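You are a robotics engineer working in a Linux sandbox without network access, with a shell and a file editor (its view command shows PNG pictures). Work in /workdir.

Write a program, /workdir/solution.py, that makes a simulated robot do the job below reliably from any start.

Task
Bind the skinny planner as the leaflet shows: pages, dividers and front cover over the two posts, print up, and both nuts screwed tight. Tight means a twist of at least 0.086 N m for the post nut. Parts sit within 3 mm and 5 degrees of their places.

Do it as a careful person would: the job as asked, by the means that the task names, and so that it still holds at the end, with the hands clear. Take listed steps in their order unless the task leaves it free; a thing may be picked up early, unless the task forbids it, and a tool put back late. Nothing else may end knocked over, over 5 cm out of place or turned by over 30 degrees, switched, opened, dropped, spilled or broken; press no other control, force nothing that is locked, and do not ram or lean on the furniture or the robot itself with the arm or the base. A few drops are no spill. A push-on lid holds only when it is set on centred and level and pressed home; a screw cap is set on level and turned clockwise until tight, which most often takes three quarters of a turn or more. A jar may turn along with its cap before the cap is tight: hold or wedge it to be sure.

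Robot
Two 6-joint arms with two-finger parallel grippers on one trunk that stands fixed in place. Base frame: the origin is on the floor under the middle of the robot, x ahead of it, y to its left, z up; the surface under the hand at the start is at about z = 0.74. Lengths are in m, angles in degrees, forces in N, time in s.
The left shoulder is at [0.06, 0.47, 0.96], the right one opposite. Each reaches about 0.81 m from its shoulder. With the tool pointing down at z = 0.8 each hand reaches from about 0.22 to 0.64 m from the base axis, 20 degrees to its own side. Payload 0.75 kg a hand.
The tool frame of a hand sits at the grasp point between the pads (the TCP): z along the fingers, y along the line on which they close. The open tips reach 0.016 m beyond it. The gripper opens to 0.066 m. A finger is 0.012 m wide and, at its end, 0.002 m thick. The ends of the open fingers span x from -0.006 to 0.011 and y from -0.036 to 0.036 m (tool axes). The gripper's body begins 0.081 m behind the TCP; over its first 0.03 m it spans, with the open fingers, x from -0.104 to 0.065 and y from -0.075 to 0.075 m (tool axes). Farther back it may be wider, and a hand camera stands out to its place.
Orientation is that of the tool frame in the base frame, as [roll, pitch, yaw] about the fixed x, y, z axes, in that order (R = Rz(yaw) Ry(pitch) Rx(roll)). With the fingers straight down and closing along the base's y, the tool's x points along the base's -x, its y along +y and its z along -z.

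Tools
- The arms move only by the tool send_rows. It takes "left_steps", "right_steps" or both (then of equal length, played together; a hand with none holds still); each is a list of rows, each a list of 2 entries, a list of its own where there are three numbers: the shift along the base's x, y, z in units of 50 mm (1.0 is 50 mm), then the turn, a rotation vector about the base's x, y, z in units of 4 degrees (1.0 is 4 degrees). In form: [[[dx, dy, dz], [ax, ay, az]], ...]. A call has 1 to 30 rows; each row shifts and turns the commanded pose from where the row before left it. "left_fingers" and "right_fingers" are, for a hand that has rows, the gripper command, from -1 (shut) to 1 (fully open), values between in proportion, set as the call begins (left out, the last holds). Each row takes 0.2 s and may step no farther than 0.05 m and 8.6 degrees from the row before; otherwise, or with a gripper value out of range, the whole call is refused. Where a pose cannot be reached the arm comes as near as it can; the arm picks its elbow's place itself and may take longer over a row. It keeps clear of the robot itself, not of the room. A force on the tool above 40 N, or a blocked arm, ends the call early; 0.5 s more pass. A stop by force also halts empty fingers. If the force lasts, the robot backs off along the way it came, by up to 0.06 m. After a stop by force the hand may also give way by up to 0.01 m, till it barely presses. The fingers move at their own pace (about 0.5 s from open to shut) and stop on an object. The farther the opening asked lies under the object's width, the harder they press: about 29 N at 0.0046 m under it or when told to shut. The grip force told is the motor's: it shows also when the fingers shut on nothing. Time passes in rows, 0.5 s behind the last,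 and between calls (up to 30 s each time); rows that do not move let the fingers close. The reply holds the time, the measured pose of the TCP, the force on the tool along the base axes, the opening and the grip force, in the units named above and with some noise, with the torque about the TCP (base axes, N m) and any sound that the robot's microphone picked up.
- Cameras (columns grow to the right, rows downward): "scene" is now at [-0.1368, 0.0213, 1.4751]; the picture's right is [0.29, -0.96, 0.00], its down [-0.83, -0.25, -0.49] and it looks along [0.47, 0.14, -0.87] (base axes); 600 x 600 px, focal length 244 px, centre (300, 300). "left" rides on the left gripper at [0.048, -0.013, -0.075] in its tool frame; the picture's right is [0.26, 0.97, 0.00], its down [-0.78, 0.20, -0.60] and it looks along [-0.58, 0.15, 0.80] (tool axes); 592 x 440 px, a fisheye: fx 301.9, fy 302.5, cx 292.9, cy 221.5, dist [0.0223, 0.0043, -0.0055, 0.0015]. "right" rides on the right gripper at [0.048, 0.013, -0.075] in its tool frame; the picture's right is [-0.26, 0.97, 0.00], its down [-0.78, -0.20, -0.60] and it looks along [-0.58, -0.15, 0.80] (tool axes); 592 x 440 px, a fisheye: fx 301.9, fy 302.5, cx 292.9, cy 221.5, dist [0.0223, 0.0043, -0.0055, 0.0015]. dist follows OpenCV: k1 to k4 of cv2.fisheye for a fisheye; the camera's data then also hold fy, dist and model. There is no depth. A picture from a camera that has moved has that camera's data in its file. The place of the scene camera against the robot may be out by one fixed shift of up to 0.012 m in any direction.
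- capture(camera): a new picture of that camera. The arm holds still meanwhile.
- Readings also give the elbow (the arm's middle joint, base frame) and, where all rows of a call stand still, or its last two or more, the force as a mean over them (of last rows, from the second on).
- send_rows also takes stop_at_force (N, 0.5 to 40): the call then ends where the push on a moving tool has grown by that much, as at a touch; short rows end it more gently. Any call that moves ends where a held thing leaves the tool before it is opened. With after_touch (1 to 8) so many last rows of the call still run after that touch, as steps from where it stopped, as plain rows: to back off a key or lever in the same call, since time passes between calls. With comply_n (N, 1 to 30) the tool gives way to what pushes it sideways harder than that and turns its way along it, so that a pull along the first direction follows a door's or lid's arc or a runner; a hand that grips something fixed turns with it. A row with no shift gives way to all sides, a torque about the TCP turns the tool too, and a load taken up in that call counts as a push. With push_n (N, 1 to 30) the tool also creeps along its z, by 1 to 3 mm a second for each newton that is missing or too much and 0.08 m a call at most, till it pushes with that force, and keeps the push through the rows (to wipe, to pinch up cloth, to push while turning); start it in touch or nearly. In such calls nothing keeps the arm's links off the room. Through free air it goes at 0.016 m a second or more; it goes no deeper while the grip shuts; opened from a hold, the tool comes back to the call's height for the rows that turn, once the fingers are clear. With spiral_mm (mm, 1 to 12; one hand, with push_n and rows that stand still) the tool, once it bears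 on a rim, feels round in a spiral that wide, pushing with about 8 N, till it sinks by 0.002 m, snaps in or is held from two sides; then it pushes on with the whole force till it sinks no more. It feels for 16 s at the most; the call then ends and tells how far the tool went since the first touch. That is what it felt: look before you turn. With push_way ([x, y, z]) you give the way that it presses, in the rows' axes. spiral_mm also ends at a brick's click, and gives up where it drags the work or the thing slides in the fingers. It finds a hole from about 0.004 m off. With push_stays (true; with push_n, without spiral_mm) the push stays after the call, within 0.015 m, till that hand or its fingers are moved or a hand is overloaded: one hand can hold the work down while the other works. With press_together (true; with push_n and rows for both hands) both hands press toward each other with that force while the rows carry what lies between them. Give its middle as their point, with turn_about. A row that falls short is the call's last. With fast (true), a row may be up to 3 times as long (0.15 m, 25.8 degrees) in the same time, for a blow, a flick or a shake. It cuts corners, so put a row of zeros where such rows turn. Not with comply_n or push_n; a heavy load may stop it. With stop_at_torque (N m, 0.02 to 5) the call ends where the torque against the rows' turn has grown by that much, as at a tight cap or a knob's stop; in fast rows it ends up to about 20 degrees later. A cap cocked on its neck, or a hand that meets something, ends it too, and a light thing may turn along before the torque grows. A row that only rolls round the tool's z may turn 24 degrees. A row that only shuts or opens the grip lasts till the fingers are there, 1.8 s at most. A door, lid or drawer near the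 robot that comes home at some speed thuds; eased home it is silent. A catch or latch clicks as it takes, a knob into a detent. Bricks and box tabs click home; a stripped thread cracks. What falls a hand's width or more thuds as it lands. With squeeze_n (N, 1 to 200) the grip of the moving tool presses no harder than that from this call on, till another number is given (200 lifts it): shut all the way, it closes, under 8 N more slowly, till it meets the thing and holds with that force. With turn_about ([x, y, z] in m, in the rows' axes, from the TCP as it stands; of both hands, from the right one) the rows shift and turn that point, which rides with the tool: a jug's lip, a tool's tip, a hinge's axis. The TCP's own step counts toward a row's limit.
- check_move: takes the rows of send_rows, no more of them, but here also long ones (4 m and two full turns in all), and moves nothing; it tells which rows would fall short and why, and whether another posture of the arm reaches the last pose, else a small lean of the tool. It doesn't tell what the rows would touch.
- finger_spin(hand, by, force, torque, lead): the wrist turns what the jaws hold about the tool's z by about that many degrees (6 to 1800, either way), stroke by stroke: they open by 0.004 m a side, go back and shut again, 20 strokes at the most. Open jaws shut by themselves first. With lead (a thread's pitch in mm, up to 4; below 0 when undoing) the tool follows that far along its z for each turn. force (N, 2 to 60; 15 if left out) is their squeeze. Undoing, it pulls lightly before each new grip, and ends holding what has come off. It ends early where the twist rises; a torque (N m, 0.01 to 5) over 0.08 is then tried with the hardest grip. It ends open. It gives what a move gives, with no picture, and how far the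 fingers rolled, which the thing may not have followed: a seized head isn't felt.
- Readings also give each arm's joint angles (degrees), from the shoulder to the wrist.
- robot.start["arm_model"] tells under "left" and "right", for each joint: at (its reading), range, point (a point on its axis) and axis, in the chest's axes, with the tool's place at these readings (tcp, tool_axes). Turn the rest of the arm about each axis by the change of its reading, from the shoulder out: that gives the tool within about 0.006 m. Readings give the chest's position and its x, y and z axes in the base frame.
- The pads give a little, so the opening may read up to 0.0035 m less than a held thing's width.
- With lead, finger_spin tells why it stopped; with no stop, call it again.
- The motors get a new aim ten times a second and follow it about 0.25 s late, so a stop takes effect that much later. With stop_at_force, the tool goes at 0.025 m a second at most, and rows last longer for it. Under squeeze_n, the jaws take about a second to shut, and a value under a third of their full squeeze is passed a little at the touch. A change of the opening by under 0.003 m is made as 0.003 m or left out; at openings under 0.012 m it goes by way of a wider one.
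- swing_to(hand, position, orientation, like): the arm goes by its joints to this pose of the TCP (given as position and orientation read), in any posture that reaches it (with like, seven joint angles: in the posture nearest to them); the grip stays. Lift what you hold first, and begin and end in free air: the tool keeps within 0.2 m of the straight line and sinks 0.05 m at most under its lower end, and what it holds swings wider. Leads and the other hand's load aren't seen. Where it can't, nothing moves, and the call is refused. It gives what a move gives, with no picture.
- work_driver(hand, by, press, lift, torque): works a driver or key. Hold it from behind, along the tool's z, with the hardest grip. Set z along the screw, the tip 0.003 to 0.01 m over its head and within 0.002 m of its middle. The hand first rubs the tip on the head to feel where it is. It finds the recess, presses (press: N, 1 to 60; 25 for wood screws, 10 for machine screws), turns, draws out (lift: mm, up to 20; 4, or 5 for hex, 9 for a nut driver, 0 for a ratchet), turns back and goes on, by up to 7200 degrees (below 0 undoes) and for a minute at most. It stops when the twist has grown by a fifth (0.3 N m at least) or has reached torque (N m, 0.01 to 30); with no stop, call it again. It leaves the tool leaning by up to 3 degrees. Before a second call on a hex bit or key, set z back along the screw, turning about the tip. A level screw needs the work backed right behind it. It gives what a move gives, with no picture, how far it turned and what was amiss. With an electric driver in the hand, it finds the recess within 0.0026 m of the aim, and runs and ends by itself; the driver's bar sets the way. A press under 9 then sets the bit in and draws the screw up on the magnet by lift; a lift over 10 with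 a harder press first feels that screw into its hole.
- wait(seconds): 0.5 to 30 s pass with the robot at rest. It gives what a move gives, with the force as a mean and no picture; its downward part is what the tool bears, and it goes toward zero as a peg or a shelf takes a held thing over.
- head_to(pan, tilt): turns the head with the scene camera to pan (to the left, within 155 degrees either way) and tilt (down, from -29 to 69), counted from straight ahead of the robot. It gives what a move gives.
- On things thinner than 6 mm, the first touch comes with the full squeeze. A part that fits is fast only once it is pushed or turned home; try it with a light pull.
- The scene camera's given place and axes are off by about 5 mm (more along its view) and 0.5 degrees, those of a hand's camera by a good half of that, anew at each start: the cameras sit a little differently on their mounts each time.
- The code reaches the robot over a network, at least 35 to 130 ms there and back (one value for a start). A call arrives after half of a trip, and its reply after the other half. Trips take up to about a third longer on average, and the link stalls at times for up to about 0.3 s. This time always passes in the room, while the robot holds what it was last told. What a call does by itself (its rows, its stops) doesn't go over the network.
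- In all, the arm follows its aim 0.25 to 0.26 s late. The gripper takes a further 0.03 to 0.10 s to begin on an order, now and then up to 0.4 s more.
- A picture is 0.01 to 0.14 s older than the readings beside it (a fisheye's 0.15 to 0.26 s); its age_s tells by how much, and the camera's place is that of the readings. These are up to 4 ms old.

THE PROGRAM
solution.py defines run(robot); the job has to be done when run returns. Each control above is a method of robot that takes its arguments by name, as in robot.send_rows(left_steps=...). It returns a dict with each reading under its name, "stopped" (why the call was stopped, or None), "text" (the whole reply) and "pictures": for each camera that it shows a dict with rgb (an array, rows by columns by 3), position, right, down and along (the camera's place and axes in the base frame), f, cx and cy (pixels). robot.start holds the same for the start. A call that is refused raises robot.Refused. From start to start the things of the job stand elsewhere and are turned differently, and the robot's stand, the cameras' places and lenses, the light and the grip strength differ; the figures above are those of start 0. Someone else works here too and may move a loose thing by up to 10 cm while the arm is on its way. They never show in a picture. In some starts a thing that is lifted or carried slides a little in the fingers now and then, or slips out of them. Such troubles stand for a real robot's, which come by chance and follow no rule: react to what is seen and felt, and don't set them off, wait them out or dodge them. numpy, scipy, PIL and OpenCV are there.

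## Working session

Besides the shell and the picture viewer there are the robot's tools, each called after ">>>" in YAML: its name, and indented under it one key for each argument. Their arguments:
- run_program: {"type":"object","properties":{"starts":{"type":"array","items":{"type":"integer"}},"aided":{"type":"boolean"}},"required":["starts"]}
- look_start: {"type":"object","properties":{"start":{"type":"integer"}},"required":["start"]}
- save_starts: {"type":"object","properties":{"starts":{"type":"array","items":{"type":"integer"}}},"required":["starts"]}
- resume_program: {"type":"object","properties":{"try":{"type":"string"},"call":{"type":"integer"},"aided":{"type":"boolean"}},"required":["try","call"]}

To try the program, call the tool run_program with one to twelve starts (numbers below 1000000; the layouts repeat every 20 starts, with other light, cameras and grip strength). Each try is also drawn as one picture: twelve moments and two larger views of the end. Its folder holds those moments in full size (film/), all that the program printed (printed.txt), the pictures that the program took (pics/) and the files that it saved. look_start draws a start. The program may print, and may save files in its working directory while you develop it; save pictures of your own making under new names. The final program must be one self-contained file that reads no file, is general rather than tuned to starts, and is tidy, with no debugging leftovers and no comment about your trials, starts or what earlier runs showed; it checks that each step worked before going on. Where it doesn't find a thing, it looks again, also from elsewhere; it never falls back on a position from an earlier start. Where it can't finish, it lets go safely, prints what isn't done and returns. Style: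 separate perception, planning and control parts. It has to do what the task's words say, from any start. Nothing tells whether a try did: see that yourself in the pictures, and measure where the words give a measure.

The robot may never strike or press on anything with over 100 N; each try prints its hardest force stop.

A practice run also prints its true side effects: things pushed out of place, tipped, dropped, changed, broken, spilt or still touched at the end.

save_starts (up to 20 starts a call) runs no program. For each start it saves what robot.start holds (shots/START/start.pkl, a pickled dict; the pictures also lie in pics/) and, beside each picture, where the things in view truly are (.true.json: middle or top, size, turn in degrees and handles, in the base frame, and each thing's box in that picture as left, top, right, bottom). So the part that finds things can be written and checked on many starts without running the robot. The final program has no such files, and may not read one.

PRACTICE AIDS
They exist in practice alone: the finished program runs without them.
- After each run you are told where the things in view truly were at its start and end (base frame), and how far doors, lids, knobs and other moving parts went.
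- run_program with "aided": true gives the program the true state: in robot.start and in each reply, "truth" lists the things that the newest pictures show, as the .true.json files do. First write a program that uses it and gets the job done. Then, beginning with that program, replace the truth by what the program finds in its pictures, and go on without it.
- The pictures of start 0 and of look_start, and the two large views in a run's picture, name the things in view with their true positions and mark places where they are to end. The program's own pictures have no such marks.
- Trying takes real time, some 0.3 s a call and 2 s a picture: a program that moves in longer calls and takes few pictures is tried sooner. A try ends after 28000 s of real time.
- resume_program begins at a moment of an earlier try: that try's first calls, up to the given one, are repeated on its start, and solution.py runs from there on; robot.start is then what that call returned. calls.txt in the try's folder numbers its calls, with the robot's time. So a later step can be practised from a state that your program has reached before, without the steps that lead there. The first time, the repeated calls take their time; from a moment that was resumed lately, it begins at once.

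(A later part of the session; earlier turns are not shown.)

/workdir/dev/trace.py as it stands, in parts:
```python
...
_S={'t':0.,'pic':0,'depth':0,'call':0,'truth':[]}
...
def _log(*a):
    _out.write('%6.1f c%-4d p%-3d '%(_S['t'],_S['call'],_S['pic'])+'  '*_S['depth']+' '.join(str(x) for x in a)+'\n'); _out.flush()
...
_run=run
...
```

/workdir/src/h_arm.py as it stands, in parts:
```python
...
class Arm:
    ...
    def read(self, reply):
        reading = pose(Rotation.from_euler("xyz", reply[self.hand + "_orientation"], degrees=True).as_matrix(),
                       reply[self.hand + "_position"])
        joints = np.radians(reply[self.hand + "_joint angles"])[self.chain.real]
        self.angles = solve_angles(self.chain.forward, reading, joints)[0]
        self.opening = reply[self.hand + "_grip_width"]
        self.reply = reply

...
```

```bash
cd /workdir && cat src/j_task.py; cat dev/trace.py dev/build.py dev/load.py dev/mont.py
```

```text
# ======================================================================================
# Control: the job
# ======================================================================================

@dataclass
class Load:
    """A part in the hand, with the tool's pose in its frame and the place that it came from."""
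    part: Part
    grip: np.ndarray
    origin: np.ndarray


class Binder(Crew):
    """Does the job step by step. Each step checks its result and raises Setback if it's amiss."""
    ATTEMPTS = 8
    SHEET_SQUEEZE, FULL_SQUEEZE = 15, 200
    SNUG, TIGHT = 0.06, 0.09

    def __init__(self, robot):
        super().__init__(robot)
        self.builder = None
        self.load = None
        self.nuts_set, self.nuts_tight = set(), set()

    # ---- Taking and putting down

    def choose_leg(self, part, place, goal):
        arms = [arm for arm in self.arms if arm.model.landmarks]
        for leg in plan_route(self.bench, self.builder, arms, part, place, goal):
            start, end = (spot @ grip_at(part, leg.hold, full_depth(part)) for spot in (leg.start, leg.end))
            if self.use(leg.arm).accepts(lifted(start), start, lifted(start), lifted(end), end):
                return leg
        return None

    def approach(self, part, goal):
        """Brings a hand above the part, ready for the next leg of its way; gives that leg and the picture."""
        for place in self.whereabouts(part):
            for is_measured in (False, True, True, True):
                leg = self.choose_leg(part, place, goal)
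                if leg is None:
                    place = None if is_measured else self.inspect(part, place)
                else:
                    leg.arm.travel(leg.start @ grip_at(part, leg.hold, full_depth(part)))
                    picture = leg.arm.look()
                    place = self.measure(picture, part, leg.start)
                    if place is not None and is_near(place, leg.start, 10 * MM, 5 * DEG):
                        leg.start = place
                        return leg, picture
                if place is None:
                    break
        raise Setback(f"the {part.name} can't be found or reached")

    def pick(self, part, leg):
        """Takes the part. Where the ground leaves little room, the fingertips come down on it."""
        arm, place = self.arm, leg.start
        depth = free_depth(self.bench, part, place, leg.hold)
        touches = depth < 4 * MM
        grip = grip_at(part, leg.hold, depth + 2 * MM * touches)
        goal = place @ grip
        self.load = Load(part, grip, place)
        arm.grip(opening_for(part))
        arm.move(place @ shift(z=14 * MM) @ grip, pace=8 * MM)
        if part is NUT:
            arm.settle(arm.angles_for(goal), lambda: is_near(arm.tool, goal, 1.3 * MM))
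        else:
            arm.move(goal, pace=3 * MM, rest=1, trust=0.0)
        if not is_near(arm.tool, goal, 5 * MM):
            raise Setback(f"the fingers didn't get down round the {part.name}")
        grip[[0, 2], 3] = (inverse(place) @ arm.tool)[[0, 2], 3]
        arm.grip(0, squeeze_n=self.FULL_SQUEEZE if part is NUT else self.SHEET_SQUEEZE)
        if not arm.holds(part):
            raise Setback(f"the fingers didn't close on the {part.name}")
        arm.rise()

    def look_with_load(self):
        """Measures how the load sits in the fingers, and gives the picture with the load masked."""
        arm, load = self.arm, self.load
        picture = arm.look()
        fit = sight_held(picture, load.part, arm.tool @ inverse(load.grip)) if arm.holds(load.part) else None
        if fit is None:
            raise Setback(f"the {load.part.name} isn't in the fingers as it was taken")
        load.grip = inverse(fit.place) @ arm.tool
        hide_part(picture, load.part, fit.place)
        return picture

    def let_go(self):
        self.arm.grip(self.arm.opening + 20 * MM)
        self.load = None
        self.arm.rise()
        self.arm.grip(FULL_OPENING)

    def lower_and_let_go(self, place, gap):
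        """Lets the load go `gap` above its place, or higher where the fingertips need the room."""
        part, goal = self.load.part, place @ self.load.grip
        rise = max(gap, 0.5 * MM - self.bench.headroom(goal, part))
        self.arm.move(shift(z=rise) @ goal, pace=3 * MM, rest=2, trust=0.0)
        self.bench.places[part].insert(0, place)
        self.let_go()

    def put_down(self, place):
        self.arm.move(shift(z=14 * MM) @ place @ self.load.grip, pace=8 * MM)
        self.lower_and_let_go(place, 1 * MM)

    def fetch(self, part, goal):
        """Gets the part into the builder's hand, by way of a relay where it's out of that arm's reach.

        Tells whether it did; it doesn't for a sheet that turns out to be on the posts already.
        """
        for _ in range(4):
            leg, picture = self.approach(part, goal)
            if part is not NUT and self.note_if_bound(picture, part, leg.start):
                return False
            self.pick(part, leg)
            if leg.is_last:
                return True
            self.arm.travel(leg.end @ self.load.grip)
            self.look_with_load()
            self.put_down(leg.end)
        raise Setback(f"the {part.name} doesn't get nearer to the planner")

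    def recover(self):
        """Frees the hand: a part that it still holds goes back, a lost one is expected under it."""
        arm, load, bench = self.arm, self.load, self.bench
        if load is not None:
            below = bench.landing(load.part, arm.tool @ inverse(load.grip))
            if arm.holds(load.part):
                spots = [bench.resting_pose(load.part, load.origin), *bench.relay_spots(load.part)]
                spots = (spot for spot in spots if spot is not None and strain(arm.model, spot @ load.grip) < np.inf)
                spot = next(spots, below)
                arm.travel(spot @ load.grip)
                return self.put_down(spot)
            bench.places[load.part].insert(0, below)
        if arm is not None and (load is not None or arm.opening < FULL_OPENING - 3 * MM):
            self.let_go()

    # ---- The sheets

    def sight_planner(self, picture):
        """Measures the planner anew, and tells whether it's still about where it was."""
        bench = self.bench
        known = bench.places[bench.top].pop()
        place = self.measure(picture, bench.top, known)
        if place is None:
            raise Setback("the planner isn't where it was")
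        bench.places[bench.top] = [levelled(place)]
        return is_near(place, known, 12 * MM, 6 * DEG)

    def post_frame(self, picture, posts):
        """The planner's frame at the height of the posts' ends, with these posts where the picture shows them."""
        frame = shift(z=POST_TOP_Z - self.bench.stack_z) @ self.bench.planner
        fit = sight_posts(picture, frame, posts)
        return levelled(fit.place) if fit.support > 0.5 else frame

    def note_if_bound(self, picture, part, place):
        """Tells whether the sheet lies flat on the others with both posts in its holes, and notes it."""
        seat = at_height(self.bench.planner, self.bench.stack_z + part.thickness)
        if not is_near(place, seat, 20 * MM, 20 * DEG) or abs((place - seat)[2, 3]) > 2 * MM or tilt_of(place) > 2 * DEG:
            return False
        if sight_posts(picture, levelled(place, (POST_TOP_Z + (place - seat)[2, 3])), POSTS).support < 0.3:
            return False
        self.bench.bind(part, place)
        return True

    def thread_sheet(self):
        """Brings the held sheet's holes over the posts and lets it down; gives its place on the planner."""
        arm, load, bench = self.arm, self.load, self.bench
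        holes = POSTS - [0, 0, load.part.thickness]
        for _ in range(4):
            above = at_height(bench.planner, POST_TOP_Z + load.part.thickness)
            views = [above @ shift(y=side) @ load.grip for side in (-55 * MM, 80 * MM)]
            arm.travel(min(views, key=lambda view: strain(arm.model, view) // 1))
            picture = self.look_with_load()
            if not self.sight_planner(picture):
                continue
            frame = self.post_frame(picture, POSTS)
            above = frame @ shift(z=load.part.thickness)
            arm.set_on(above @ load.grip, carry(inverse(load.grip), holes))
            self.look_with_load()
            if carry(arm.tool @ inverse(load.grip), holes)[:, 2].max() < frame[2, 3] - 2.5 * MM:
                seat = at_height(above, bench.planner[2, 3] + load.part.thickness)
                return self.lower_and_let_go(seat, 2.5 * MM)
        raise Setback(f"the {load.part.name} didn't go onto the posts")

    def bind_sheet(self, part):
        bench = self.bench
        if not bench.places[bench.top]:
            self.find(bench.top)
        if not self.fetch(part, at_height(bench.planner, POST_TOP_Z + part.thickness)):
            return
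        self.thread_sheet()
        picture = self.arm.look()
        place = self.measure(picture, part, bench.places[part][0])
        if place is None or not self.note_if_bound(picture, part, place):
            raise Setback(f"the {part.name} doesn't lie flat on the planner")

    # ---- The nuts

    def set_nut(self, post):
        """Sets the held nut on a post; gives the tool's pose with the nut at the thread's start."""
        arm, load, bench = self.arm, self.load, self.bench
        for _ in range(4):
            goal = nut_goal(arm.model, bench.posts()[post]) @ load.grip
            arm.travel(shift(z=30 * MM) @ goal @ shift(x=-15 * MM))
            picture = self.look_with_load()
            if not self.sight_planner(picture):
                continue
            end = self.post_frame(picture, POSTS[[post]]) @ shift(*POSTS[post])
            goal = at_height(nut_goal(arm.model, end), end[2, 3] + NUT.thickness) @ load.grip
            arm.set_on(goal, carry(inverse(load.grip), [[0, 0, -NUT.thickness]]))
            if (arm.tool - goal)[2, 3] < -1.8 * MM:
                self.load = None
                self.nuts_set.add(post)
                return pose(goal[:3, :3], [*arm.tool[:2, 3], goal[2, 3] - 4 * MM])
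        raise Setback("the nut didn't go onto its post")

    def nut_on(self, post):
        """Looks at a post; gives the pose of the nut on it, or None."""
        arm, bench = self.use(self.builder), self.bench
        for _ in range(3):
            goal = nut_goal(arm.model, bench.posts()[post])
            arm.travel(goal @ grip_at(NUT, np.eye(4), full_depth(NUT)))
            picture = arm.look()
            if self.sight_planner(picture):
                break
        goal = at_height(nut_goal(arm.model, bench.posts()[post]), bench.stack_z + NUT.thickness)
        places = [seen_at_height(picture, place, goal[2, 3]) for place in sight_nuts(picture, goal, 5 * MM)]
        return next((place for place in places if apart(place, goal) < 4 * MM), None)

    def take_hold_of_nut(self, angles, force):
        """Closes the fingers on the nut and presses on it, so that the planner won't turn along."""
        arm = self.arm
        aim = angles + arm.bias
        arm.send([aim] * 2 + [aim + arm.pressing(force)] * 3, **arm.fingers(0), squeeze_n=self.FULL_SQUEEZE)
        if not arm.holds(NUT):
            raise Setback("the fingers didn't close on the nut on its post")
        return arm.reply.get(arm.hand + "_mean force", arm.reply[arm.hand + "_wrist_force"])[2]

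    def turn_nut(self, by, step, torque):
        """Turns clockwise till the twist has grown by `torque`; gives the angle and whether it has."""
        arm = self.arm
        start, count = arm.angles[5], int(np.ceil(by / step))
        aims = [arm.aim - Arm.WRIST * by * min(row / count, 1) for row in range(1, count + 3)]
        if not arm.send(aims, stop_at_torque=torque) and "torque" not in str(arm.reply["stopped"]):
            raise Setback(f"the turning of the nut was cut short ({arm.reply['stopped']})")
        return start - arm.angles[5], bool(arm.reply["stopped"])

    def wind_back(self, held, angles):
        """Eases off the nut at the angles `held`, opens, and turns the wrist back to `angles`."""
        arm = self.arm
        ahead = Arm.WRIST * (arm.angles - angles)
        arm.send([held + arm.bias + Arm.WRIST * (arm.angles - held)])
        shares = np.linspace(1, 0, int(abs(ahead[5]) / (22.5 * DEG)) + 3)
        arm.send([arm.aim] + [angles + arm.bias + share * ahead for share in shares], **arm.fingers(25 * MM))
        arm.bias += 0.3 * (angles - arm.angles) * (1 - Arm.WRIST)

    def screw_down(self, tool):
        """Turns the nut stroke by stroke, slowly near the thread's end, till it bears the full twist."""
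        arm = self.arm
        angles = arm.angles_for(tool)
        regrip = arm.angles_for(at_height(tool, self.bench.stack_z + 4 * MM + TIP_DEPTH))
        quick_turns_left, force, tests, is_snug = (THREAD_TURNS - 0.75) * 2 * np.pi, 10.0, 0, False
        for _ in range(24):
            extra = (4 + tests) * is_snug
            felt = self.take_hold_of_nut(angles, force + extra)
            force = np.clip(force + 0.6 * (11 + extra - felt), 5, 18)
            if is_snug:
                stroke = 24 * DEG, 4 * DEG, self.TIGHT
            elif quick_turns_left > 20 * DEG:
                stroke = min(270 * DEG, quick_turns_left), 22.5 * DEG, self.TIGHT
            else:
                stroke = 120 * DEG, 5 * DEG, self.SNUG
            turned, stopped = self.turn_nut(*stroke)
            quick_turns_left -= turned
            tests += is_snug
            self.wind_back(angles, regrip)
            if is_snug and (stopped or tests == 3):
                return stopped
            angles, is_snug = regrip, stopped
        return False

    def fit_nut(self, post):
        bench = self.bench
        if not bench.places[bench.top]:
            self.find(bench.top)
        place = self.nut_on(post) if post in self.nuts_set else None
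        if place is None:
            self.nuts_tight.discard(post)
            self.fetch(NUT, nut_goal(self.builder.model, bench.posts()[post]))
            tool = self.set_nut(post)
        elif post in self.nuts_tight:
            return
        else:
            tool = place @ grip_at(NUT, np.eye(4), 6 * MM)
            self.arm.grip(opening_for(NUT))
            self.arm.move(shift(z=14 * MM) @ tool, pace=8 * MM)
            self.arm.settle(self.arm.angles_for(tool), lambda: is_near(self.arm.tool, tool, 1.3 * MM))
        if self.screw_down(tool):
            self.nuts_tight.add(post)
        self.let_go()
        if self.nut_on(post) is None or post not in self.nuts_tight:
            raise Setback("the nut doesn't sit tight on its post")

    # ---- The whole job

    def prepare(self):
        """Gets to know the arms and the table. The arm next to the back cover builds the planner."""
        self.builder = self.builder or self.calibrate(BACK_COVER)
        for part in LEAFLET_ORDER:
            if not self.bench.places[part]:
                self.persist(self.calibrate, part)
                self.survey(self.bench.places[part][0])

    def persist(self, step, *arguments):
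        for _ in range(self.ATTEMPTS):
            try:
                self.recover()
                return step(*arguments)
            except (Setback, self.robot.Refused) as setback:
                print(f"Setback: {setback}.")
        raise Setback("too many setbacks in one step")

    def withdraw(self):
        self.recover()
        self.park()

    def undone(self):
        sheets = [f"the {part.name} not bound" for part in LEAFLET_ORDER if part not in self.bench.bound]
        return sheets + [f"nut {post + 1} not tight" for post in range(len(POSTS)) if post not in self.nuts_tight]


def run(robot):
    binder = Binder(robot)
    steps = [(binder.prepare,)] + [(binder.bind_sheet, part) for part in LEAFLET_ORDER]
    steps += [(binder.fit_nut, post) for post in range(len(POSTS))]
    for stage in (steps, [(binder.withdraw,)]):
        try:
            for step in stage:
                binder.persist(*step)
        except Setback as setback:
            print(f"Giving up: {setback}.")
    undone = binder.undone()
    print("Not done: " + ", ".join(undone) + "." if undone else "The planner is bound and both nuts are tight.")
import pickle as _pickle, time as _time, traceback as _tb
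np.set_printoptions(precision=1,suppress=True,linewidth=220)
_S={'t':0.,'pic':0,'depth':0,'call':0,'truth':[]}
_out=None
def _log(*a):
    _out.write('%6.1f c%-4d p%-3d '%(_S['t'],_S['call'],_S['pic'])+'  '*_S['depth']+' '.join(str(x) for x in a)+'\n'); _out.flush()
def _sh(x):
    if isinstance(x,np.ndarray) and x.shape==(4,4):
        if x[2,2]<0: return 'T'+_sh(x@DOWN)
        return '<%.1f %.1f %.1f|%.1f %.1f %.1f>'%(*(x[:3,3]*1e3),*Rotation.from_matrix(x[:3,:3]).as_euler('xyz',degrees=True))
    if isinstance(x,Part): return x.name
    if isinstance(x,Arm): return x.hand
    if isinstance(x,Fit): return 'fit %.2f %s'%(x.support,_sh(x.place))
    if isinstance(x,Leg): return 'leg %.1f %s hold%s %s->%s %s'%(x.cost,x.arm.hand,_sh(x.hold),_sh(x.start),_sh(x.end),'last' if x.is_last else 'relay')
    if isinstance(x,(list,tuple)): return '['+', '.join(_sh(y) for y in x)+']'
    if isinstance(x,(float,np.floating)): return '%.4g'%x
    if isinstance(x,(Picture,Binder,np.ndarray,Landmark)) or callable(x): return '.'
    return str(x)
def _wrap(owner,name,enter=False,extra=None):
    f=owner[name] if isinstance(owner,dict) else getattr(owner,name)
    def g(*a,**k):
        args=' '.join(s for s in map(_sh,a) if s!='.')
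        if enter: _log('>',name,args)
        _S['depth']+=enter; t=_time.process_time()
        try: r=f(*a,**k)
        except Exception as e: _S['depth']-=enter; _log('!',name,type(e).__name__,e); raise
        _S['depth']-=enter; t=_time.process_time()-t
        if not enter or r is not None or extra: _log('=',name,'' if enter else args,'->',_sh(r),extra(*a) if extra else '','(%.0fs cpu)'%t if t>2 and not enter else '')
        return r
    if isinstance(owner,dict): owner[name]=g
    else: setattr(owner,name,g)
def _st(b,*a):
    A=b.arm; r=A.reply
    return 'tool%s w%.1f F%s'%(_sh(A.tool),A.opening*1e3,r[A.hand+'_wrist_force'])+(' grip'+_sh(b.load.grip) if b.load else '')
for _n in ('sight_sheet','sight_held','sight_posts','sight_nuts','spot_sheets','spot_nuts','spot_tray'): _wrap(globals(),_n)
_wrap(globals(),'fit_mount')
for _n in ('bind_sheet','fit_nut','survey','find','thread_sheet','set_nut','nut_on','screw_down','put_down'): _wrap(Binder,_n,True)
_wrap(Binder,'calibrate',True,lambda b,p:'err %s mount %s miss %.2f'%(b.arm.model.errors[:12]/DEG,b.arm.model.errors[12:15]*1e3,b.arm.model.worst_miss(b.arm.model.landmarks[-1])*1e3))
for _n in ('pick','look_with_load','lower_and_let_go'): _wrap(Binder,_n,False,_st)
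for _n in ('choose_leg','note_if_bound','measure'): _wrap(Binder,_n)
_wrap(Binder,'take_hold_of_nut',False,_st); _wrap(Binder,'turn_nut',False,lambda b,*a:'Tz %.2f'%b.arm.reply[b.arm.hand+'_wrist_torque'][2])
_wrap(Arm,'set_on',False,lambda A,goal,p:'err %s'%(difference(A.tool,goal)*[1e3,1e3,1e3,57,57,57]))
_wrap(Arm,'settle')
class Recorder:
    def __init__(s,robot):
        s._r=robot; s.start=robot.start; s.Refused=robot.Refused; s._f=open('log.pkl','wb'); s._put('start',{},robot.start)
    def _put(s,name,k,r):
        if isinstance(r,dict) and name!='start' and r.get('pictures'):
            r=dict(r,pictures={c:{k_:v for k_,v in p.items() if k_!='rgb'} for c,p in r['pictures'].items()})
        _pickle.dump((name,k,r),s._f); s._f.flush()
    def __getattr__(s,name):
        def call(**k):
            _S['call']+=1
            try: r=getattr(s._r,name)(**k)
            except s.Refused as e: s._put(name,k,'Refused '+str(e)); _log('REFUSED',name,e); raise
            s._put(name,k,r); _S['t']=r.get('time',_S['t']); _S['pic']+=name=='capture'
            odd=[l for l in r['text'].split('\n') if not l.startswith(('left','right','chest','head','time','truth','taken','every row'))]
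            if odd and 'torque grew' not in odd[0]: _log('NOTE',name,' / '.join(odd)[:260])
            return r
        return call
_run=run
def run(robot):
    global _out
    _out=open('trace.txt','w')
    try: _run(Recorder(robot))
    except Exception: _log(_tb.format_exc()); raise
    _log('end cpu %.0f'%_time.process_time())
import sys,glob
s='\n\n'.join(open(f).read().strip('\n')+'\n' for f in sorted(glob.glob('/workdir/src/*.py')))
for f in sys.argv[1:]: s+='\n\n'+open(f).read()
open('/workdir/solution.py','w').write(s); compile(s,'solution.py','exec'); print(len(s.splitlines()),'lines')
import json,glob,pickle,sys,os
for _f in sorted(glob.glob('/workdir/src/*.py')): exec(compile(open(_f).read(),_f,'exec'))
from scipy.optimize import least_squares
np.set_printoptions(precision=2,suppress=True,linewidth=200)
def load(p):
    d=json.load(open(p.replace('.png','.json'))); d['rgb']=cv2.imread(p)[:,:,::-1].copy(); return Picture(d)
def toolT(r,h): return pose(Rotation.from_euler('xyz',r[h+'_orientation'],degrees=True).as_matrix(),r[h+'_position'])
def show(T): return '%s %s'%(np.round(T[:3,3]*1e3,1),np.round(Rotation.from_matrix(T[:3,:3]).as_euler('xyz',degrees=True),2))
def overlay(pic,T,M,im=None,k=2,col=(255,0,0)):
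    if im is None: im=cv2.resize(pic.image.clip(0,255).astype(np.uint8),None,fx=k,fy=k,interpolation=cv2.INTER_CUBIC)
    for u in pic.project(carry(T,edge_points(M,T))): cv2.circle(im,tuple(np.round((u+.5)*k-.5).astype(int)),0,col,2)
    return im
def tile(ims,cols,out='/workdir/m.png'):
    h=max(i.shape[0] for i in ims); w=max(i.shape[1] for i in ims)
    W=np.zeros((h*((len(ims)+cols-1)//cols),w*cols,3),np.uint8)
    for k,i in enumerate(ims): W[(k//cols)*h:(k//cols)*h+i.shape[0],(k%cols)*w:(k%cols)*w+i.shape[1]]=i.clip(0,255)
    cv2.imwrite(out,W[:,:,::-1])
def rect(pic,T,xr,yr,res,z=0):
    X,Y=np.meshgrid(np.arange(xr[0],xr[1],res),np.arange(yr[1],yr[0],-res))
    return pic.sample(pic.project(carry(T,np.stack([X,Y,np.full_like(X,z)],-1)))).clip(0,255).astype(np.uint8)
def readlog(run):
    out=[]
    with open(f'/workdir/runs/{run}/log.pkl','rb') as f:
        while True:
            try: out.append(pickle.load(f))
            except EOFError: return out
NAMES={'back cover':'back cover','note pages':'note page block','teal divider':'teal tab divider','week pages':'week page block','orange divider':'orange tab divider','month pages':'month page block','front cover':'striped front cover'}
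def truth(s,cam='scene'): return json.load(open(f'/workdir/shots/{s}/pics/000_{cam}.true.json'))['things']
def start(s): return pickle.load(open(f'/workdir/shots/{s}/start.pkl','rb'))
def true_place(T,part):
    t=[t for t in T if t['name']==NAMES[part.name]]
    return flat_pose(*t[0]['centre'][:2],t[0]['foot_top_z'][0]+part.thickness,(t[0]['yaw']+90)*DEG) if t else None
def all_truth(s):
    T=[]
    for c in ('scene','left','right'):
        for t in truth(s,c):
            if not any(u['name']==t['name'] and np.hypot(*np.subtract(u['centre'],t['centre'])[:2])<.02 for u in T): T.append(t)
    return T
import sys,glob
from PIL import Image, ImageDraw
def mont(files,out='m.png',cols=3,scale=1.0,crop=None):
    ims=[Image.open(f).convert('RGB') for f in files]
    if crop: ims=[i.crop(crop) for i in ims]
    w,h=max(i.width for i in ims),max(i.height for i in ims); w=int(w*scale);h=int(h*scale)
    W=Image.new('RGB',(cols*w,((len(ims)+cols-1)//cols)*h))
    for k,(i,f) in enumerate(zip(ims,files)):
        i=i.resize((int(i.width*scale),int(i.height*scale)),Image.LANCZOS); ImageDraw.Draw(i).text((3,3),f.split('/')[-1],fill=(255,255,0))
        W.paste(i,((k%cols)*w,(k//cols)*h))
    W.save(out)
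if __name__=='__main__':
    d=sys.argv[1]; cols=int(sys.argv[2]); sc=float(sys.argv[3])
    fs=[glob.glob(f'{d}/pics/{int(n):03d}_*.png')[0] for n in sys.argv[4:]]
    mont(fs,'/workdir/m.png',cols,sc)
```

```bash
cd /workdir && python - <<'E'
s=open('dev/trace.py').read()
s=s.replace("""            _S['call']+=1
""","""            _S['call']+=1
            if _S['t']>_CAP_T or _S['setbacks']>_CAP_S: raise _Abort('cap')
""")
s=s.replace("_S={'t':0.,","class _Abort(BaseException): pass\n_CAP_T,_CAP_S=1000,7\n_S={'setbacks':0,'t':0.,")
s=s.replace("""    try: _run(Recorder(robot))
""","""    try: _run(Recorder(robot))
    except _Abort: _log('ABORTED by dev cap'); print('ABORTED by dev cap')
""")
s=s.replace("class Recorder:","""_print=print
def print(*a):
    if a and str(a[0]).startswith('Setback'): _S['setbacks']+=1
    _log('PRINT',*a); _print(*a)
class Recorder:""")
open('dev/trace.py','w').write(s)
E
wc runs/017_start110/trace.txt; grep -n "> bind_sheet\|> fit_nut\|^.*! " runs/017_start110/trace.txt | cut -c1-170 | head -70
```

```text
  683 12192 76928 runs/017_start110/trace.txt
66:  99.1 c82   p36  > bind_sheet note pages
87: 165.8 c118  p44  > bind_sheet teal divider
120: 281.4 c173  p56  > bind_sheet week pages
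141: 317.6 c196  p62  > bind_sheet orange divider
174: 430.4 c248  p74  > bind_sheet month pages
194: 468.2 c270  p80    ! thread_sheet Setback the planner isn't where it was
195: 468.2 c270  p80  ! bind_sheet Setback the planner isn't where it was
198: 482.9 c276  p80  > bind_sheet month pages
225: 529.5 c306  p88  > bind_sheet front cover
258: 617.1 c352  p99  > fit_nut 0
312: 832.0 c439  p106 ! fit_nut Setback the nut doesn't sit tight on its post
313: 832.0 c439  p106 > fit_nut 0
323: 854.8 c450  p108     ! turn_nut Setback the turning of the nut was cut short (stopped in row 14 (left hand): the held thing left the tool; the commanded pose is now 
324: 854.8 c450  p108   ! screw_down Setback the turning of the nut was cut short (stopped in row 14 (left hand): the held thing left the tool; the commanded pose is now 
325: 854.8 c450  p108 ! fit_nut Setback the turning of the nut was cut short (stopped in row 14 (left hand): the held thing left the tool; the commanded pose is now the m
326: 859.6 c453  p108 > fit_nut 0
338: 892.9 c467  p111     ! take_hold_of_nut Setback the fingers didn't close on the nut on its post
339: 892.9 c467  p111   ! screw_down Setback the fingers didn't close on the nut on its post
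340: 892.9 c467  p111 ! fit_nut Setback the fingers didn't close on the nut on its post
341: 897.4 c470  p111 > fit_nut 0
353: 928.9 c487  p115     ! take_hold_of_nut Setback the fingers didn't close on the nut on its post
354: 928.9 c487  p115   ! screw_down Setback the fingers didn't close on the nut on its post
355: 928.9 c487  p115 ! fit_nut Setback the fingers didn't close on the nut on its post
356: 933.5 c490  p115 > fit_nut 0
368: 968.7 c506  p117     ! take_hold_of_nut Setback the fingers didn't close on the nut on its post
369: 968.7 c506  p117   ! screw_down Setback the fingers didn't close on the nut on its post
370: 968.7 c506  p117 ! fit_nut Setback the fingers didn't close on the nut on its post
371: 973.2 c509  p117 > fit_nut 0
383:1001.5 c525  p121     ! take_hold_of_nut Setback the fingers didn't close on the nut on its post
384:1001.5 c525  p121   ! screw_down Setback the fingers didn't close on the nut on its post
385:1001.5 c525  p121 ! fit_nut Setback the fingers didn't close on the nut on its post
386:1005.9 c528  p121 > fit_nut 0
395:1015.7 c537  p124   ! settle Refused row 1 steps farther than a row can; nothing moved
396:1015.7 c537  p124 ! fit_nut Refused row 1 steps farther than a row can; nothing moved
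397:1020.0 c540  p124 > fit_nut 0
417:1049.1 c562  p129 > fit_nut 1
439:1116.7 c596  p135     ! settle Refused row 1 steps farther than a row can; nothing moved
440:1116.7 c596  p135     ! set_on Refused row 1 steps farther than a row can; nothing moved
441:1116.7 c596  p135   ! set_nut Refused row 1 steps farther than a row can; nothing moved
442:1116.7 c596  p135 ! fit_nut Refused row 1 steps farther than a row can; nothing moved
445:1134.3 c604  p135 > fit_nut 1
450:1142.4 c612  p137   ! settle Refused row 1 steps farther than a row can; nothing moved
451:1142.4 c612  p137   ! pick Refused row 1 steps farther than a row can; nothing moved
452:1142.4 c612  p137 ! fit_nut Refused row 1 steps farther than a row can; nothing moved
453:1147.5 c615  p137 > fit_nut 1
466:1170.4 c630  p140     ! settle Refused row 1 steps farther than a row can; nothing moved
467:1170.4 c630  p140     ! set_on Refused row 1 steps farther than a row can; nothing moved
468:1170.4 c630  p140   ! set_nut Refused row 1 steps farther than a row can; nothing moved
469:1170.4 c630  p140 ! fit_nut Refused row 1 steps farther than a row can; nothing moved
472:1189.1 c638  p140 > fit_nut 1
477:1197.2 c646  p142   ! settle Refused row 1 steps farther than a row can; nothing moved
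478:1197.2 c646  p142   ! pick Refused row 1 steps farther than a row can; nothing moved
479:1197.2 c646  p142 ! fit_nut Refused row 1 steps farther than a row can; nothing moved
480:1202.0 c649  p142 > fit_nut 1
544:1473.5 c754  p177 ! fit_nut Setback the nut can't be found or reached
545:1473.5 c754  p177 > fit_nut 1
600:1723.9 c851  p210 ! fit_nut Setback the nut can't be found or reached
601:1723.9 c851  p210 > fit_nut 1
615:1769.4 c874  p218   ! settle Refused row 1 steps farther than a row can; nothing moved
616:1769.4 c874  p218   ! pick Refused row 1 steps farther than a row can; nothing moved
617:1769.4 c874  p218 ! fit_nut Refused row 1 steps farther than a row can; nothing moved
618:1774.4 c877  p218 > fit_nut 1
682:2039.7 c984  p256 ! fit_nut Setback the nut can't be found or reached
```

```bash
cd /workdir && sed -n '66,120p' runs/017_start110/trace.txt | cut -c1-210
```

```text
  99.1 c82   p36  > bind_sheet note pages
 103.3 c84   p36    = choose_leg note pages <394.9 449.0 763.1|0.0 0.0 8.1> <379.5 145.1 780.0|0.0 0.0 -98.9> -> leg 0.1 left hold<0.0 0.0 0.0|0.0 0.0 0.0> <394.9 449.0 763.1|0.0 0.0 8.1>-><379.5 145.1 780.0|0.
 106.2 c87   p38    = sight_sheet note pages <394.9 449.0 763.1|0.0 0.0 8.1> -> fit 1.00 <395.1 449.2 762.7|-0.1 0.1 8.1>  
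 106.2 c87   p38    = measure note pages <394.9 449.0 763.1|0.0 0.0 8.1> -> <395.0 449.2 762.9|0.0 0.0 8.1>  
 106.2 c87   p38    = note_if_bound note pages <395.0 449.2 762.9|0.0 0.0 8.1> -> False  
 114.5 c92   p38    = pick note pages leg 0.1 left hold<0.0 0.0 0.0|0.0 0.0 0.0> <395.0 449.2 762.9|0.0 0.0 8.1>-><379.5 145.1 780.0|0.0 0.0 -98.9> last -> None toolT<397.7 447.1 814.1|0.2 -0.3 8.2> w55.1 F[-2.
 114.5 c92   p38    > thread_sheet 
 119.2 c95   p40      = sight_held note pages <323.8 154.1 801.4|-0.7 0.4 -98.6> -> fit 0.91 <324.2 154.2 801.3|-0.9 0.6 -98.7>  
 119.2 c95   p40      = look_with_load  -> . toolT<323.8 153.8 806.1|-0.7 0.4 -98.6> w55.1 F[-6.6, 6.5, 2.4] gripT<0.4 -0.3 4.9|0.2 -0.2 0.1> 
 119.2 c95   p40      = sight_sheet back cover <379.5 145.1 743.0|0.0 0.0 -98.9> -> fit 0.57 <381.1 143.6 742.8|-1.2 0.2 -98.6>  
 119.2 c95   p40      = measure back cover <379.5 145.1 743.0|0.0 0.0 -98.9> -> <381.4 143.7 742.7|0.0 0.0 -98.7>  
 119.2 c95   p40      = sight_posts <381.4 143.7 774.7|0.0 0.0 -98.7> -> fit 1.00 <381.6 143.8 774.7|-0.0 -0.0 -98.8>  
 156.5 c109  p40      = settle left -> None  
 158.6 c110  p40      = set_on left T<381.2 143.4 784.6|0.2 -0.2 -98.7> -> None err [-3.2  1.4 -4.9  0.8  0.8  0.2] 
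 158.6 c112  p42      = sight_held note pages <378.2 145.8 774.8|-1.0 0.8 -98.6> -> fit 0.93 <378.1 145.7 774.7|-0.7 1.4 -98.6>  
 158.6 c112  p42      = look_with_load  -> . toolT<377.9 145.3 779.7|-0.7 0.7 -98.5> w55.1 F[-0.3, 1.8, 3.1] gripT<0.3 -0.2 4.9|-0.1 -0.7 0.1> 
 165.8 c116  p42      = lower_and_let_go <381.6 143.8 747.7|0.0 0.0 -98.8> 0.0025 -> None toolT<383.8 145.1 815.4|-0.2 -0.4 -98.6> w65.9 F[0.9, -1.5, -5.1] 
 165.8 c118  p44    = sight_sheet note pages <381.6 143.8 747.7|0.0 0.0 -98.8> -> fit 0.95 <375.6 147.6 749.0|-0.1 -0.1 -98.0>  
 165.8 c118  p44    = measure note pages <381.6 143.8 747.7|0.0 0.0 -98.8> -> <375.6 147.6 749.0|-0.1 -0.1 -98.0>  
 165.8 c118  p44    = sight_posts <375.6 147.6 776.0|0.0 0.0 -98.0> -> fit 0.84 <374.5 147.1 776.0|-0.0 0.0 -97.8>  
 165.8 c118  p44    = note_if_bound note pages <375.6 147.6 749.0|-0.1 -0.1 -98.0> -> True  
 165.8 c118  p44  > bind_sheet teal divider
 175.7 c120  p44    = choose_leg teal divider <429.2 -257.6 761.0|0.0 0.0 6.5> <375.6 147.6 778.0|0.0 0.0 -98.0> -> leg 6.0 right hold<0.0 0.0 0.0|0.0 0.0 0.0> <429.2 -257.6 761.0|0.0 0.0 6.5>-><300.8 -69.2 752
 179.0 c122  p45    = sight_sheet teal divider <429.2 -257.6 761.0|0.0 0.0 6.5> -> fit 1.00 <428.9 -257.9 761.0|-0.1 0.0 6.5>  
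 179.0 c122  p45    = measure teal divider <429.2 -257.6 761.0|0.0 0.0 6.5> -> <428.9 -257.8 761.0|0.0 0.0 6.5>  
 179.0 c122  p45    = note_if_bound teal divider <428.9 -257.8 761.0|0.0 0.0 6.5> -> False  
 187.3 c127  p45    = pick teal divider leg 6.0 right hold<0.0 0.0 0.0|0.0 0.0 0.0> <428.9 -257.8 761.0|0.0 0.0 6.5>-><300.8 -69.2 752.2|0.0 -3.2 96.8> relay -> None toolT<431.8 -256.8 814.5|-0.1 -0.4 6.0> w55.
 191.8 c130  p47    = sight_held teal divider <301.2 -69.6 804.2|0.6 -3.1 96.9> -> fit 0.98 <301.0 -70.6 804.3|0.9 -2.7 96.9>  
 191.8 c130  p47    = look_with_load  -> . toolT<301.1 -68.8 810.6|0.6 -3.1 96.9> w55.1 F[-5.2, -9.4, 1.6] gripT<2.0 -0.3 6.2|-0.3 -0.4 -0.0> 
 191.8 c130  p47    > put_down <300.8 -69.2 752.2|0.0 -3.2 96.8>
 200.2 c135  p47      = lower_and_let_go <300.8 -69.2 752.2|0.0 -3.2 96.8> 0.001 -> None toolT<299.0 -65.0 818.0|-0.8 -4.3 96.5> w65.9 F[0.1, -0.6, -5.2] 
 211.5 c137  p47    = choose_leg teal divider <300.8 -69.2 752.2|0.0 -3.2 96.8> <375.6 147.6 778.0|0.0 0.0 -98.0> -> leg 3.4 left hold<0.0 0.0 0.0|0.0 7.5 0.0> <300.8 -69.2 752.2|0.0 -3.2 96.8>-><375.6 147.6 77
 217.2 c140  p49    = sight_sheet teal divider <300.8 -69.2 752.2|0.0 -3.2 96.8> -> fit 1.00 <286.6 -69.1 756.1|-0.5 -4.1 97.0>  
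 217.2 c140  p49    = measure teal divider <300.8 -69.2 752.2|0.0 -3.2 96.8> -> <286.6 -69.1 756.1|-0.5 -4.1 97.0>  
 217.2 c141  p49    = choose_leg teal divider <286.6 -69.1 756.1|-0.5 -4.1 97.0> <375.6 147.6 778.0|0.0 0.0 -98.0> -> leg 2.5 left hold<20.0 0.0 0.0|0.0 0.0 180.0> <286.6 -69.1 756.1|-0.5 -4.1 97.0>-><375.6 147
 227.9 c145  p50    = sight_sheet teal divider <286.6 -69.1 756.1|-0.5 -4.1 97.0> -> fit 0.99 <286.5 -68.7 756.1|0.0 -4.1 97.0>  
 227.9 c145  p50    = measure teal divider <286.6 -69.1 756.1|-0.5 -4.1 97.0> -> <286.5 -68.7 756.1|0.0 -4.1 97.0>  
 227.9 c145  p50    = note_if_bound teal divider <286.5 -68.7 756.1|0.0 -4.1 97.0> -> False  
 236.5 c150  p50    = pick teal divider leg 2.5 left hold<20.0 0.0 0.0|0.0 0.0 180.0> <286.5 -68.7 756.1|0.0 -4.1 97.0>-><375.6 147.6 778.0|0.0 0.0 -98.0> last -> None toolT<286.6 -42.5 815.8|0.1 5.6 -82.4> w55
 236.5 c150  p50    > thread_sheet 
 243.2 c153  p52      = sight_held teal divider <320.0 156.6 812.9|0.8 -0.9 -97.5> -> fit 0.96 <321.0 158.3 817.2|0.7 9.6 -99.6>  
 243.2 c153  p52      = look_with_load  -> . toolT<317.0 134.4 820.0|-0.8 0.9 82.5> w55.4 F[6.3, -8.5, -4.1] gripT<23.5 0.1 6.8|0.3 10.5 -177.8> 
 243.2 c153  p52      = sight_sheet note pages <375.6 147.6 748.0|0.0 0.0 -98.0> -> fit 0.75 <375.8 147.5 748.3|-0.2 0.3 -97.8>  
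 243.2 c153  p52      = measure note pages <375.6 147.6 748.0|0.0 0.0 -98.0> -> <375.8 147.4 748.1|0.0 0.0 -97.8>  
 243.2 c153  p52      = sight_posts <375.8 147.4 775.1|0.0 0.0 -97.8> -> fit 0.88 <375.0 146.8 775.1|-0.0 0.0 -98.2>  
 272.2 c164  p52      = settle left -> None  
 274.3 c165  p52      = set_on left T<371.7 123.6 784.9|0.3 10.5 84.0> -> None err [-1.7  1.3 -4.6  0.3  0.5  0.1] 
 274.3 c167  p54      = sight_held teal divider <373.2 148.4 773.9|-0.4 0.3 -98.0> -> fit 0.91 <372.7 148.5 772.9|-0.9 -1.4 -96.8>  
 274.3 c167  p54      = look_with_load  -> . toolT<370.1 125.1 780.5|0.7 10.1 84.3> w55.4 F[2.3, 0.3, 2.9] gripT<23.7 0.1 7.1|-0.2 8.8 -179.1> 
 281.4 c171  p54      = lower_and_let_go <375.0 146.8 751.1|0.0 0.0 -98.2> 0.0025 -> None toolT<374.6 119.6 821.6|-0.1 8.5 82.1> w65.9 F[1.3, -0.4, -5.2] 
 281.4 c173  p56    = sight_sheet teal divider <375.0 146.8 751.1|0.0 0.0 -98.2> -> fit 0.97 <376.4 145.9 751.9|-0.0 0.1 -98.2>  
 281.4 c173  p56    = measure teal divider <375.0 146.8 751.1|0.0 0.0 -98.2> -> <376.4 145.9 751.9|-0.0 0.1 -98.2>  
 281.4 c173  p56    = sight_posts <376.4 145.9 775.9|0.0 0.0 -98.2> -> fit 0.96 <375.7 147.0 775.9|0.0 0.0 -98.2>  
 281.4 c173  p56    = note_if_bound teal divider <376.4 145.9 751.9|-0.0 0.1 -98.2> -> True  
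 281.4 c173  p56  > bind_sheet week pages
```

```bash
cd /workdir && sed -n '258,340p' runs/017_start110/trace.txt | cut -c1-200
```

```text
 617.1 c352  p99  > fit_nut 0
 617.1 c353  p99    = choose_leg nut <313.3 416.6 756.0|0.0 0.0 0.0> <398.8 185.8 785.0|0.0 0.0 95.1> -> leg 0.2 left hold<0.0 0.0 0.0|0.0 0.0 0.0> <313.3 416.6 756.0|0.0 0.0 0.0>-><398.8 185.8 785.0|
 622.1 c356  p101   = sight_nuts <313.3 416.6 756.0|0.0 0.0 0.0> 0.11 -> [<314.3 416.7 753.8|0.0 0.0 0.0>]  
 622.1 c356  p101   = measure nut <313.3 416.6 756.0|0.0 0.0 0.0> -> <313.5 416.5 756.0|0.0 0.0 0.0>  
 629.6 c359  p101   = settle left -> None  
 632.7 c361  p101   = pick nut leg 0.2 left hold<0.0 0.0 0.0|0.0 0.0 0.0> <313.5 416.5 756.0|0.0 0.0 0.0>-><398.8 185.8 785.0|0.0 0.0 95.1> last -> None toolT<317.2 414.9 815.2|0.1 0.1 0.3> w14.0 F[-2
 632.7 c361  p101   > set_nut 0
 637.5 c363  p102     = sight_held nut <395.1 202.0 802.1|0.8 -0.6 95.3> -> fit 0.97 <394.6 203.5 800.4|0.8 -0.6 95.3>  
 637.5 c363  p102     = look_with_load  -> . toolT<395.2 202.1 809.3|0.8 -0.6 95.3> w14.0 F[-6.7, 6.9, 1.5] gripT<-1.3 -0.4 8.9|-0.0 0.0 0.0> 
 637.5 c363  p102     = sight_sheet front cover <374.1 153.8 767.0|0.0 0.0 -100.5> -> fit 0.91 <374.1 153.9 767.0|0.4 -0.1 -100.5>  
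 637.5 c363  p102     = measure front cover <374.1 153.8 767.0|0.0 0.0 -100.5> -> <374.1 153.9 767.0|0.0 0.0 -100.5>  
 637.5 c363  p102     = sight_posts <374.1 153.9 775.0|0.0 0.0 -100.5> -> fit 1.00 <373.9 154.3 775.0|0.0 0.0 -100.5>  
 652.1 c369  p102     = settle left -> None  
 654.2 c370  p102     = set_on left T<399.1 185.1 793.8|-0.0 0.0 95.1> -> None err [-1.5  0.7 -2.4  0.3  0.4  0.3] 
 654.2 c370  p102   = set_nut  -> T<397.6 185.8 789.8|-0.0 0.0 95.1>  
 654.2 c370  p102   > screw_down T<397.6 185.8 789.8|-0.0 0.0 95.1>
 655.8 c371  p102     = take_hold_of_nut 10 -> 5.55 toolT<397.6 186.2 788.9|0.0 -0.2 94.9> w13.7 F[-0.8, -0.6, 6.0] 
 660.5 c372  p102     = turn_nut 4.712 0.3927 0.09 -> [4.705, False] Tz 0.16 
 666.9 c375  p102     = take_hold_of_nut 13.27 -> 12.62 toolT<398.4 186.6 789.1|0.0 -0.1 94.7> w13.7 F[1.6, -1.5, 13.9] 
 671.9 c376  p102     = turn_nut 4.712 0.3927 0.09 -> [4.697, False] Tz 0.18 
 678.1 c379  p102     = take_hold_of_nut 12.3 -> 10.18 toolT<398.0 187.3 787.1|-0.1 -0.1 94.7> w13.7 F[0.5, -0.8, 8.8] 
 683.1 c380  p102     = turn_nut 4.712 0.3927 0.09 -> [4.71, False] Tz 0.07 
 689.4 c383  p102     = take_hold_of_nut 12.79 -> 11.56 toolT<398.2 185.3 788.0|-0.2 0.1 94.5> w13.7 F[2.2, -0.5, 13.6] 
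 694.9 c384  p102     = turn_nut 4.712 0.3927 0.09 -> [4.702, False] Tz 0.13 
 701.3 c387  p102     = take_hold_of_nut 12.45 -> 10.53 toolT<398.5 186.0 787.0|-0.2 -0.0 94.8> w13.7 F[-1.0, 2.2, 10.2] 
 706.7 c388  p102     = turn_nut 4.712 0.3927 0.09 -> [4.701, False] Tz 0.19 
 713.2 c391  p102     = take_hold_of_nut 12.74 -> 13.14 toolT<397.7 185.6 785.4|0.0 -0.2 94.9> w13.7 F[-4.5, 4.4, 13.8] 
 718.7 c392  p102     = turn_nut 4.712 0.3927 0.09 -> [4.705, False] Tz 0.24 
 725.0 c395  p102     = take_hold_of_nut 11.45 -> 6.01 toolT<396.9 186.1 785.3|0.2 -0.3 94.6> w13.7 F[-0.5, 0.0, 7.0] 
 730.0 c396  p102     = turn_nut 4.712 0.3927 0.09 -> [4.708, False] Tz 0.13 
 736.5 c399  p102     = take_hold_of_nut 14.45 -> 6.41 toolT<396.8 187.0 785.4|0.1 -0.2 94.6> w13.7 F[0.2, -0.4, 7.7] 
 747.6 c400  p102     = turn_nut 2.094 0.08727 0.06 -> [2.072, False] Tz 0.22 
 752.7 c403  p102     = take_hold_of_nut 17.2 -> 10.53 toolT<395.4 185.6 784.7|0.2 -0.2 94.4> w13.7 F[4.3, -3.5, 11.3] 
 763.8 c404  p102     = turn_nut 2.094 0.08727 0.06 -> [2.077, False] Tz 0.09 
 768.9 c407  p102     = take_hold_of_nut 17.48 -> 13.51 toolT<396.0 185.2 784.7|0.3 -0.1 94.3> w13.7 F[-2.6, 1.3, 12.7] 
 772.6 c408  p102     = turn_nut 2.094 0.08727 0.06 -> [0.4931, True] Tz -0.12 
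 776.9 c411  p102     = take_hold_of_nut 19.98 -> 14.51 toolT<396.0 187.7 783.1|0.2 -0.6 95.4> w13.7 F[5.5, -5.2, 15.9] 
 780.4 c412  p102     = turn_nut 0.4189 0.06981 0.09 -> [0.4169, False] Tz 0.14 
 784.9 c415  p102     = take_hold_of_nut 16.27 -> 11.45 toolT<395.8 188.9 783.3|0.2 -0.7 95.7> w14.0 F[1.3, 0.7, 12.8] 
 796.4 c416  p102     = turn_nut 2.094 0.08727 0.06 -> [1.993, True] Tz -0.16 
 801.4 c419  p102     = take_hold_of_nut 21 -> 18.01 toolT<397.2 187.4 783.0|0.4 -1.6 95.5> w14.0 F[1.6, -0.8, 18.6] 
 805.2 c420  p102     = turn_nut 0.4189 0.06981 0.09 -> [0.4092, False] Tz 0.19 
 809.1 c423  p102     = take_hold_of_nut 14.79 -> 11.03 toolT<397.2 187.4 782.7|0.4 -1.1 95.8> w13.7 F[4.7, -3.2, 11.7] 
 812.4 c424  p102     = turn_nut 2.094 0.08727 0.06 -> [0.4647, True] Tz -0.14 
 817.2 c427  p102     = take_hold_of_nut 20.78 -> 14.49 toolT<397.8 187.8 782.6|0.0 -0.6 95.5> w13.7 F[6.4, -4.0, 16.0] 
 821.0 c428  p102     = turn_nut 0.4189 0.06981 0.09 -> [0.4229, False] Tz 0.21 
 823.7 c430  p102   = screw_down  -> False  
 827.8 c433  p102   > nut_on 0
 829.3 c436  p104     = sight_sheet front cover <374.1 153.9 767.0|0.0 0.0 -100.5> -> fit 0.99 <364.2 156.2 767.0|0.2 -0.1 -112.7>  
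 829.3 c436  p104     = measure front cover <374.1 153.9 767.0|0.0 0.0 -100.5> -> <364.2 156.2 767.0|0.0 0.0 -112.8>  
 832.0 c439  p106     = sight_sheet front cover <364.2 156.2 767.0|0.0 0.0 -112.8> -> fit 0.99 <364.2 156.3 766.9|0.4 -0.1 -112.7>  
 832.0 c439  p106     = measure front cover <364.2 156.2 767.0|0.0 0.0 -112.8> -> <364.1 156.3 766.9|0.0 0.0 -112.7>  
 832.0 c439  p106     = sight_nuts <395.0 182.4 777.0|0.0 0.0 94.4> 0.005 -> [<396.3 182.1 776.9|0.0 0.0 94.4>]  
 832.0 c439  p106   = nut_on  -> <396.3 182.0 777.0|0.0 0.0 94.4>  
 832.0 c439  p106 ! fit_nut Setback the nut doesn't sit tight on its post
 832.0 c439  p106 > fit_nut 0
 832.0 c439  p106   > nut_on 0
 833.9 c442  p108     = sight_sheet front cover <364.1 156.3 766.9|0.0 0.0 -112.7> -> fit 0.99 <363.9 156.3 766.9|0.2 -0.0 -112.8>  
 833.9 c442  p108     = measure front cover <364.1 156.3 766.9|0.0 0.0 -112.7> -> <363.9 156.3 767.0|0.0 0.0 -112.8>  
 833.9 c442  p108     = sight_nuts <394.8 182.3 777.0|0.0 0.0 94.4> 0.005 -> [<396.1 181.9 777.2|0.0 0.0 94.4>]  
 833.9 c442  p108   = nut_on  -> <396.0 182.0 777.0|0.0 0.0 94.4>  
 847.5 c448  p108   = settle left -> None  
 847.5 c448  p108   > screw_down T<396.0 182.0 787.0|0.0 0.0 94.4>
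 849.2 c449  p108     = take_hold_of_nut 10 -> 7.05 toolT<394.0 183.7 786.6|0.5 -0.6 94.2> w14.0 F[-2.2, 1.4, 7.6] 
 854.8 c450  p108     NOTE send_rows stopped in row 14 (left hand): the held thing left the tool; the commanded pose is now the measured one
 854.8 c450  p108     ! turn_nut Setback the turning of the nut was cut short (stopped in row 14 (left hand): the held thing left the tool; the commanded pose is now the measured one)
 854.8 c450  p108   ! screw_down Setback the turning of the nut was cut short (stopped in row 14 (left hand): the held thing left the tool; the commanded pose is now the measured one)
 854.8 c450  p108 ! fit_nut Setback the turning of the nut was cut short (stopped in row 14 (left hand): the held thing left the tool; the commanded pose is now the measured one)
 859.6 c453  p108 > fit_nut 0
 859.6 c453  p108   > nut_on 0
 871.0 c456  p109     = sight_sheet front cover <363.9 156.3 767.0|0.0 0.0 -112.8> -> fit 0.97 <403.5 203.0 766.5|-0.4 -0.1 72.6>  
 871.0 c456  p109     = measure front cover <363.9 156.3 767.0|0.0 0.0 -112.8> -> <403.4 202.9 766.7|0.0 0.0 72.6>  
 873.5 c459  p111     = sight_sheet front cover <403.4 202.9 766.7|0.0 0.0 72.6> -> fit 0.99 <403.7 202.8 766.8|0.1 -0.2 72.6>  
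 873.5 c459  p111     = measure front cover <403.4 202.9 766.7|0.0 0.0 72.6> -> <403.7 202.7 766.9|0.0 0.0 72.6>  
 873.5 c459  p111     = sight_nuts <375.4 173.9 777.0|0.0 0.0 91.8> 0.005 -> [<374.2 173.7 776.7|0.0 0.0 91.8>]  
 873.5 c459  p111   = nut_on  -> <374.3 173.6 777.0|0.0 0.0 91.8>  
 879.0 c462  p111   = settle left -> None  
 879.0 c462  p111   > screw_down T<374.3 173.6 787.0|0.0 0.0 91.8>
 880.7 c463  p111     = take_hold_of_nut 10 -> 6.96 toolT<374.3 174.8 786.1|0.1 -0.2 91.8> w14.0 F[2.6, -1.7, 8.5] 
 886.0 c464  p111     = turn_nut 4.712 0.3927 0.09 -> [3.81, True] Tz -0.25 
 892.9 c467  p111     ! take_hold_of_nut Setback the fingers didn't close on the nut on its post
 892.9 c467  p111   ! screw_down Setback the fingers didn't close on the nut on its post
 892.9 c467  p111 ! fit_nut Setback the fingers didn't close on the nut on its post
```

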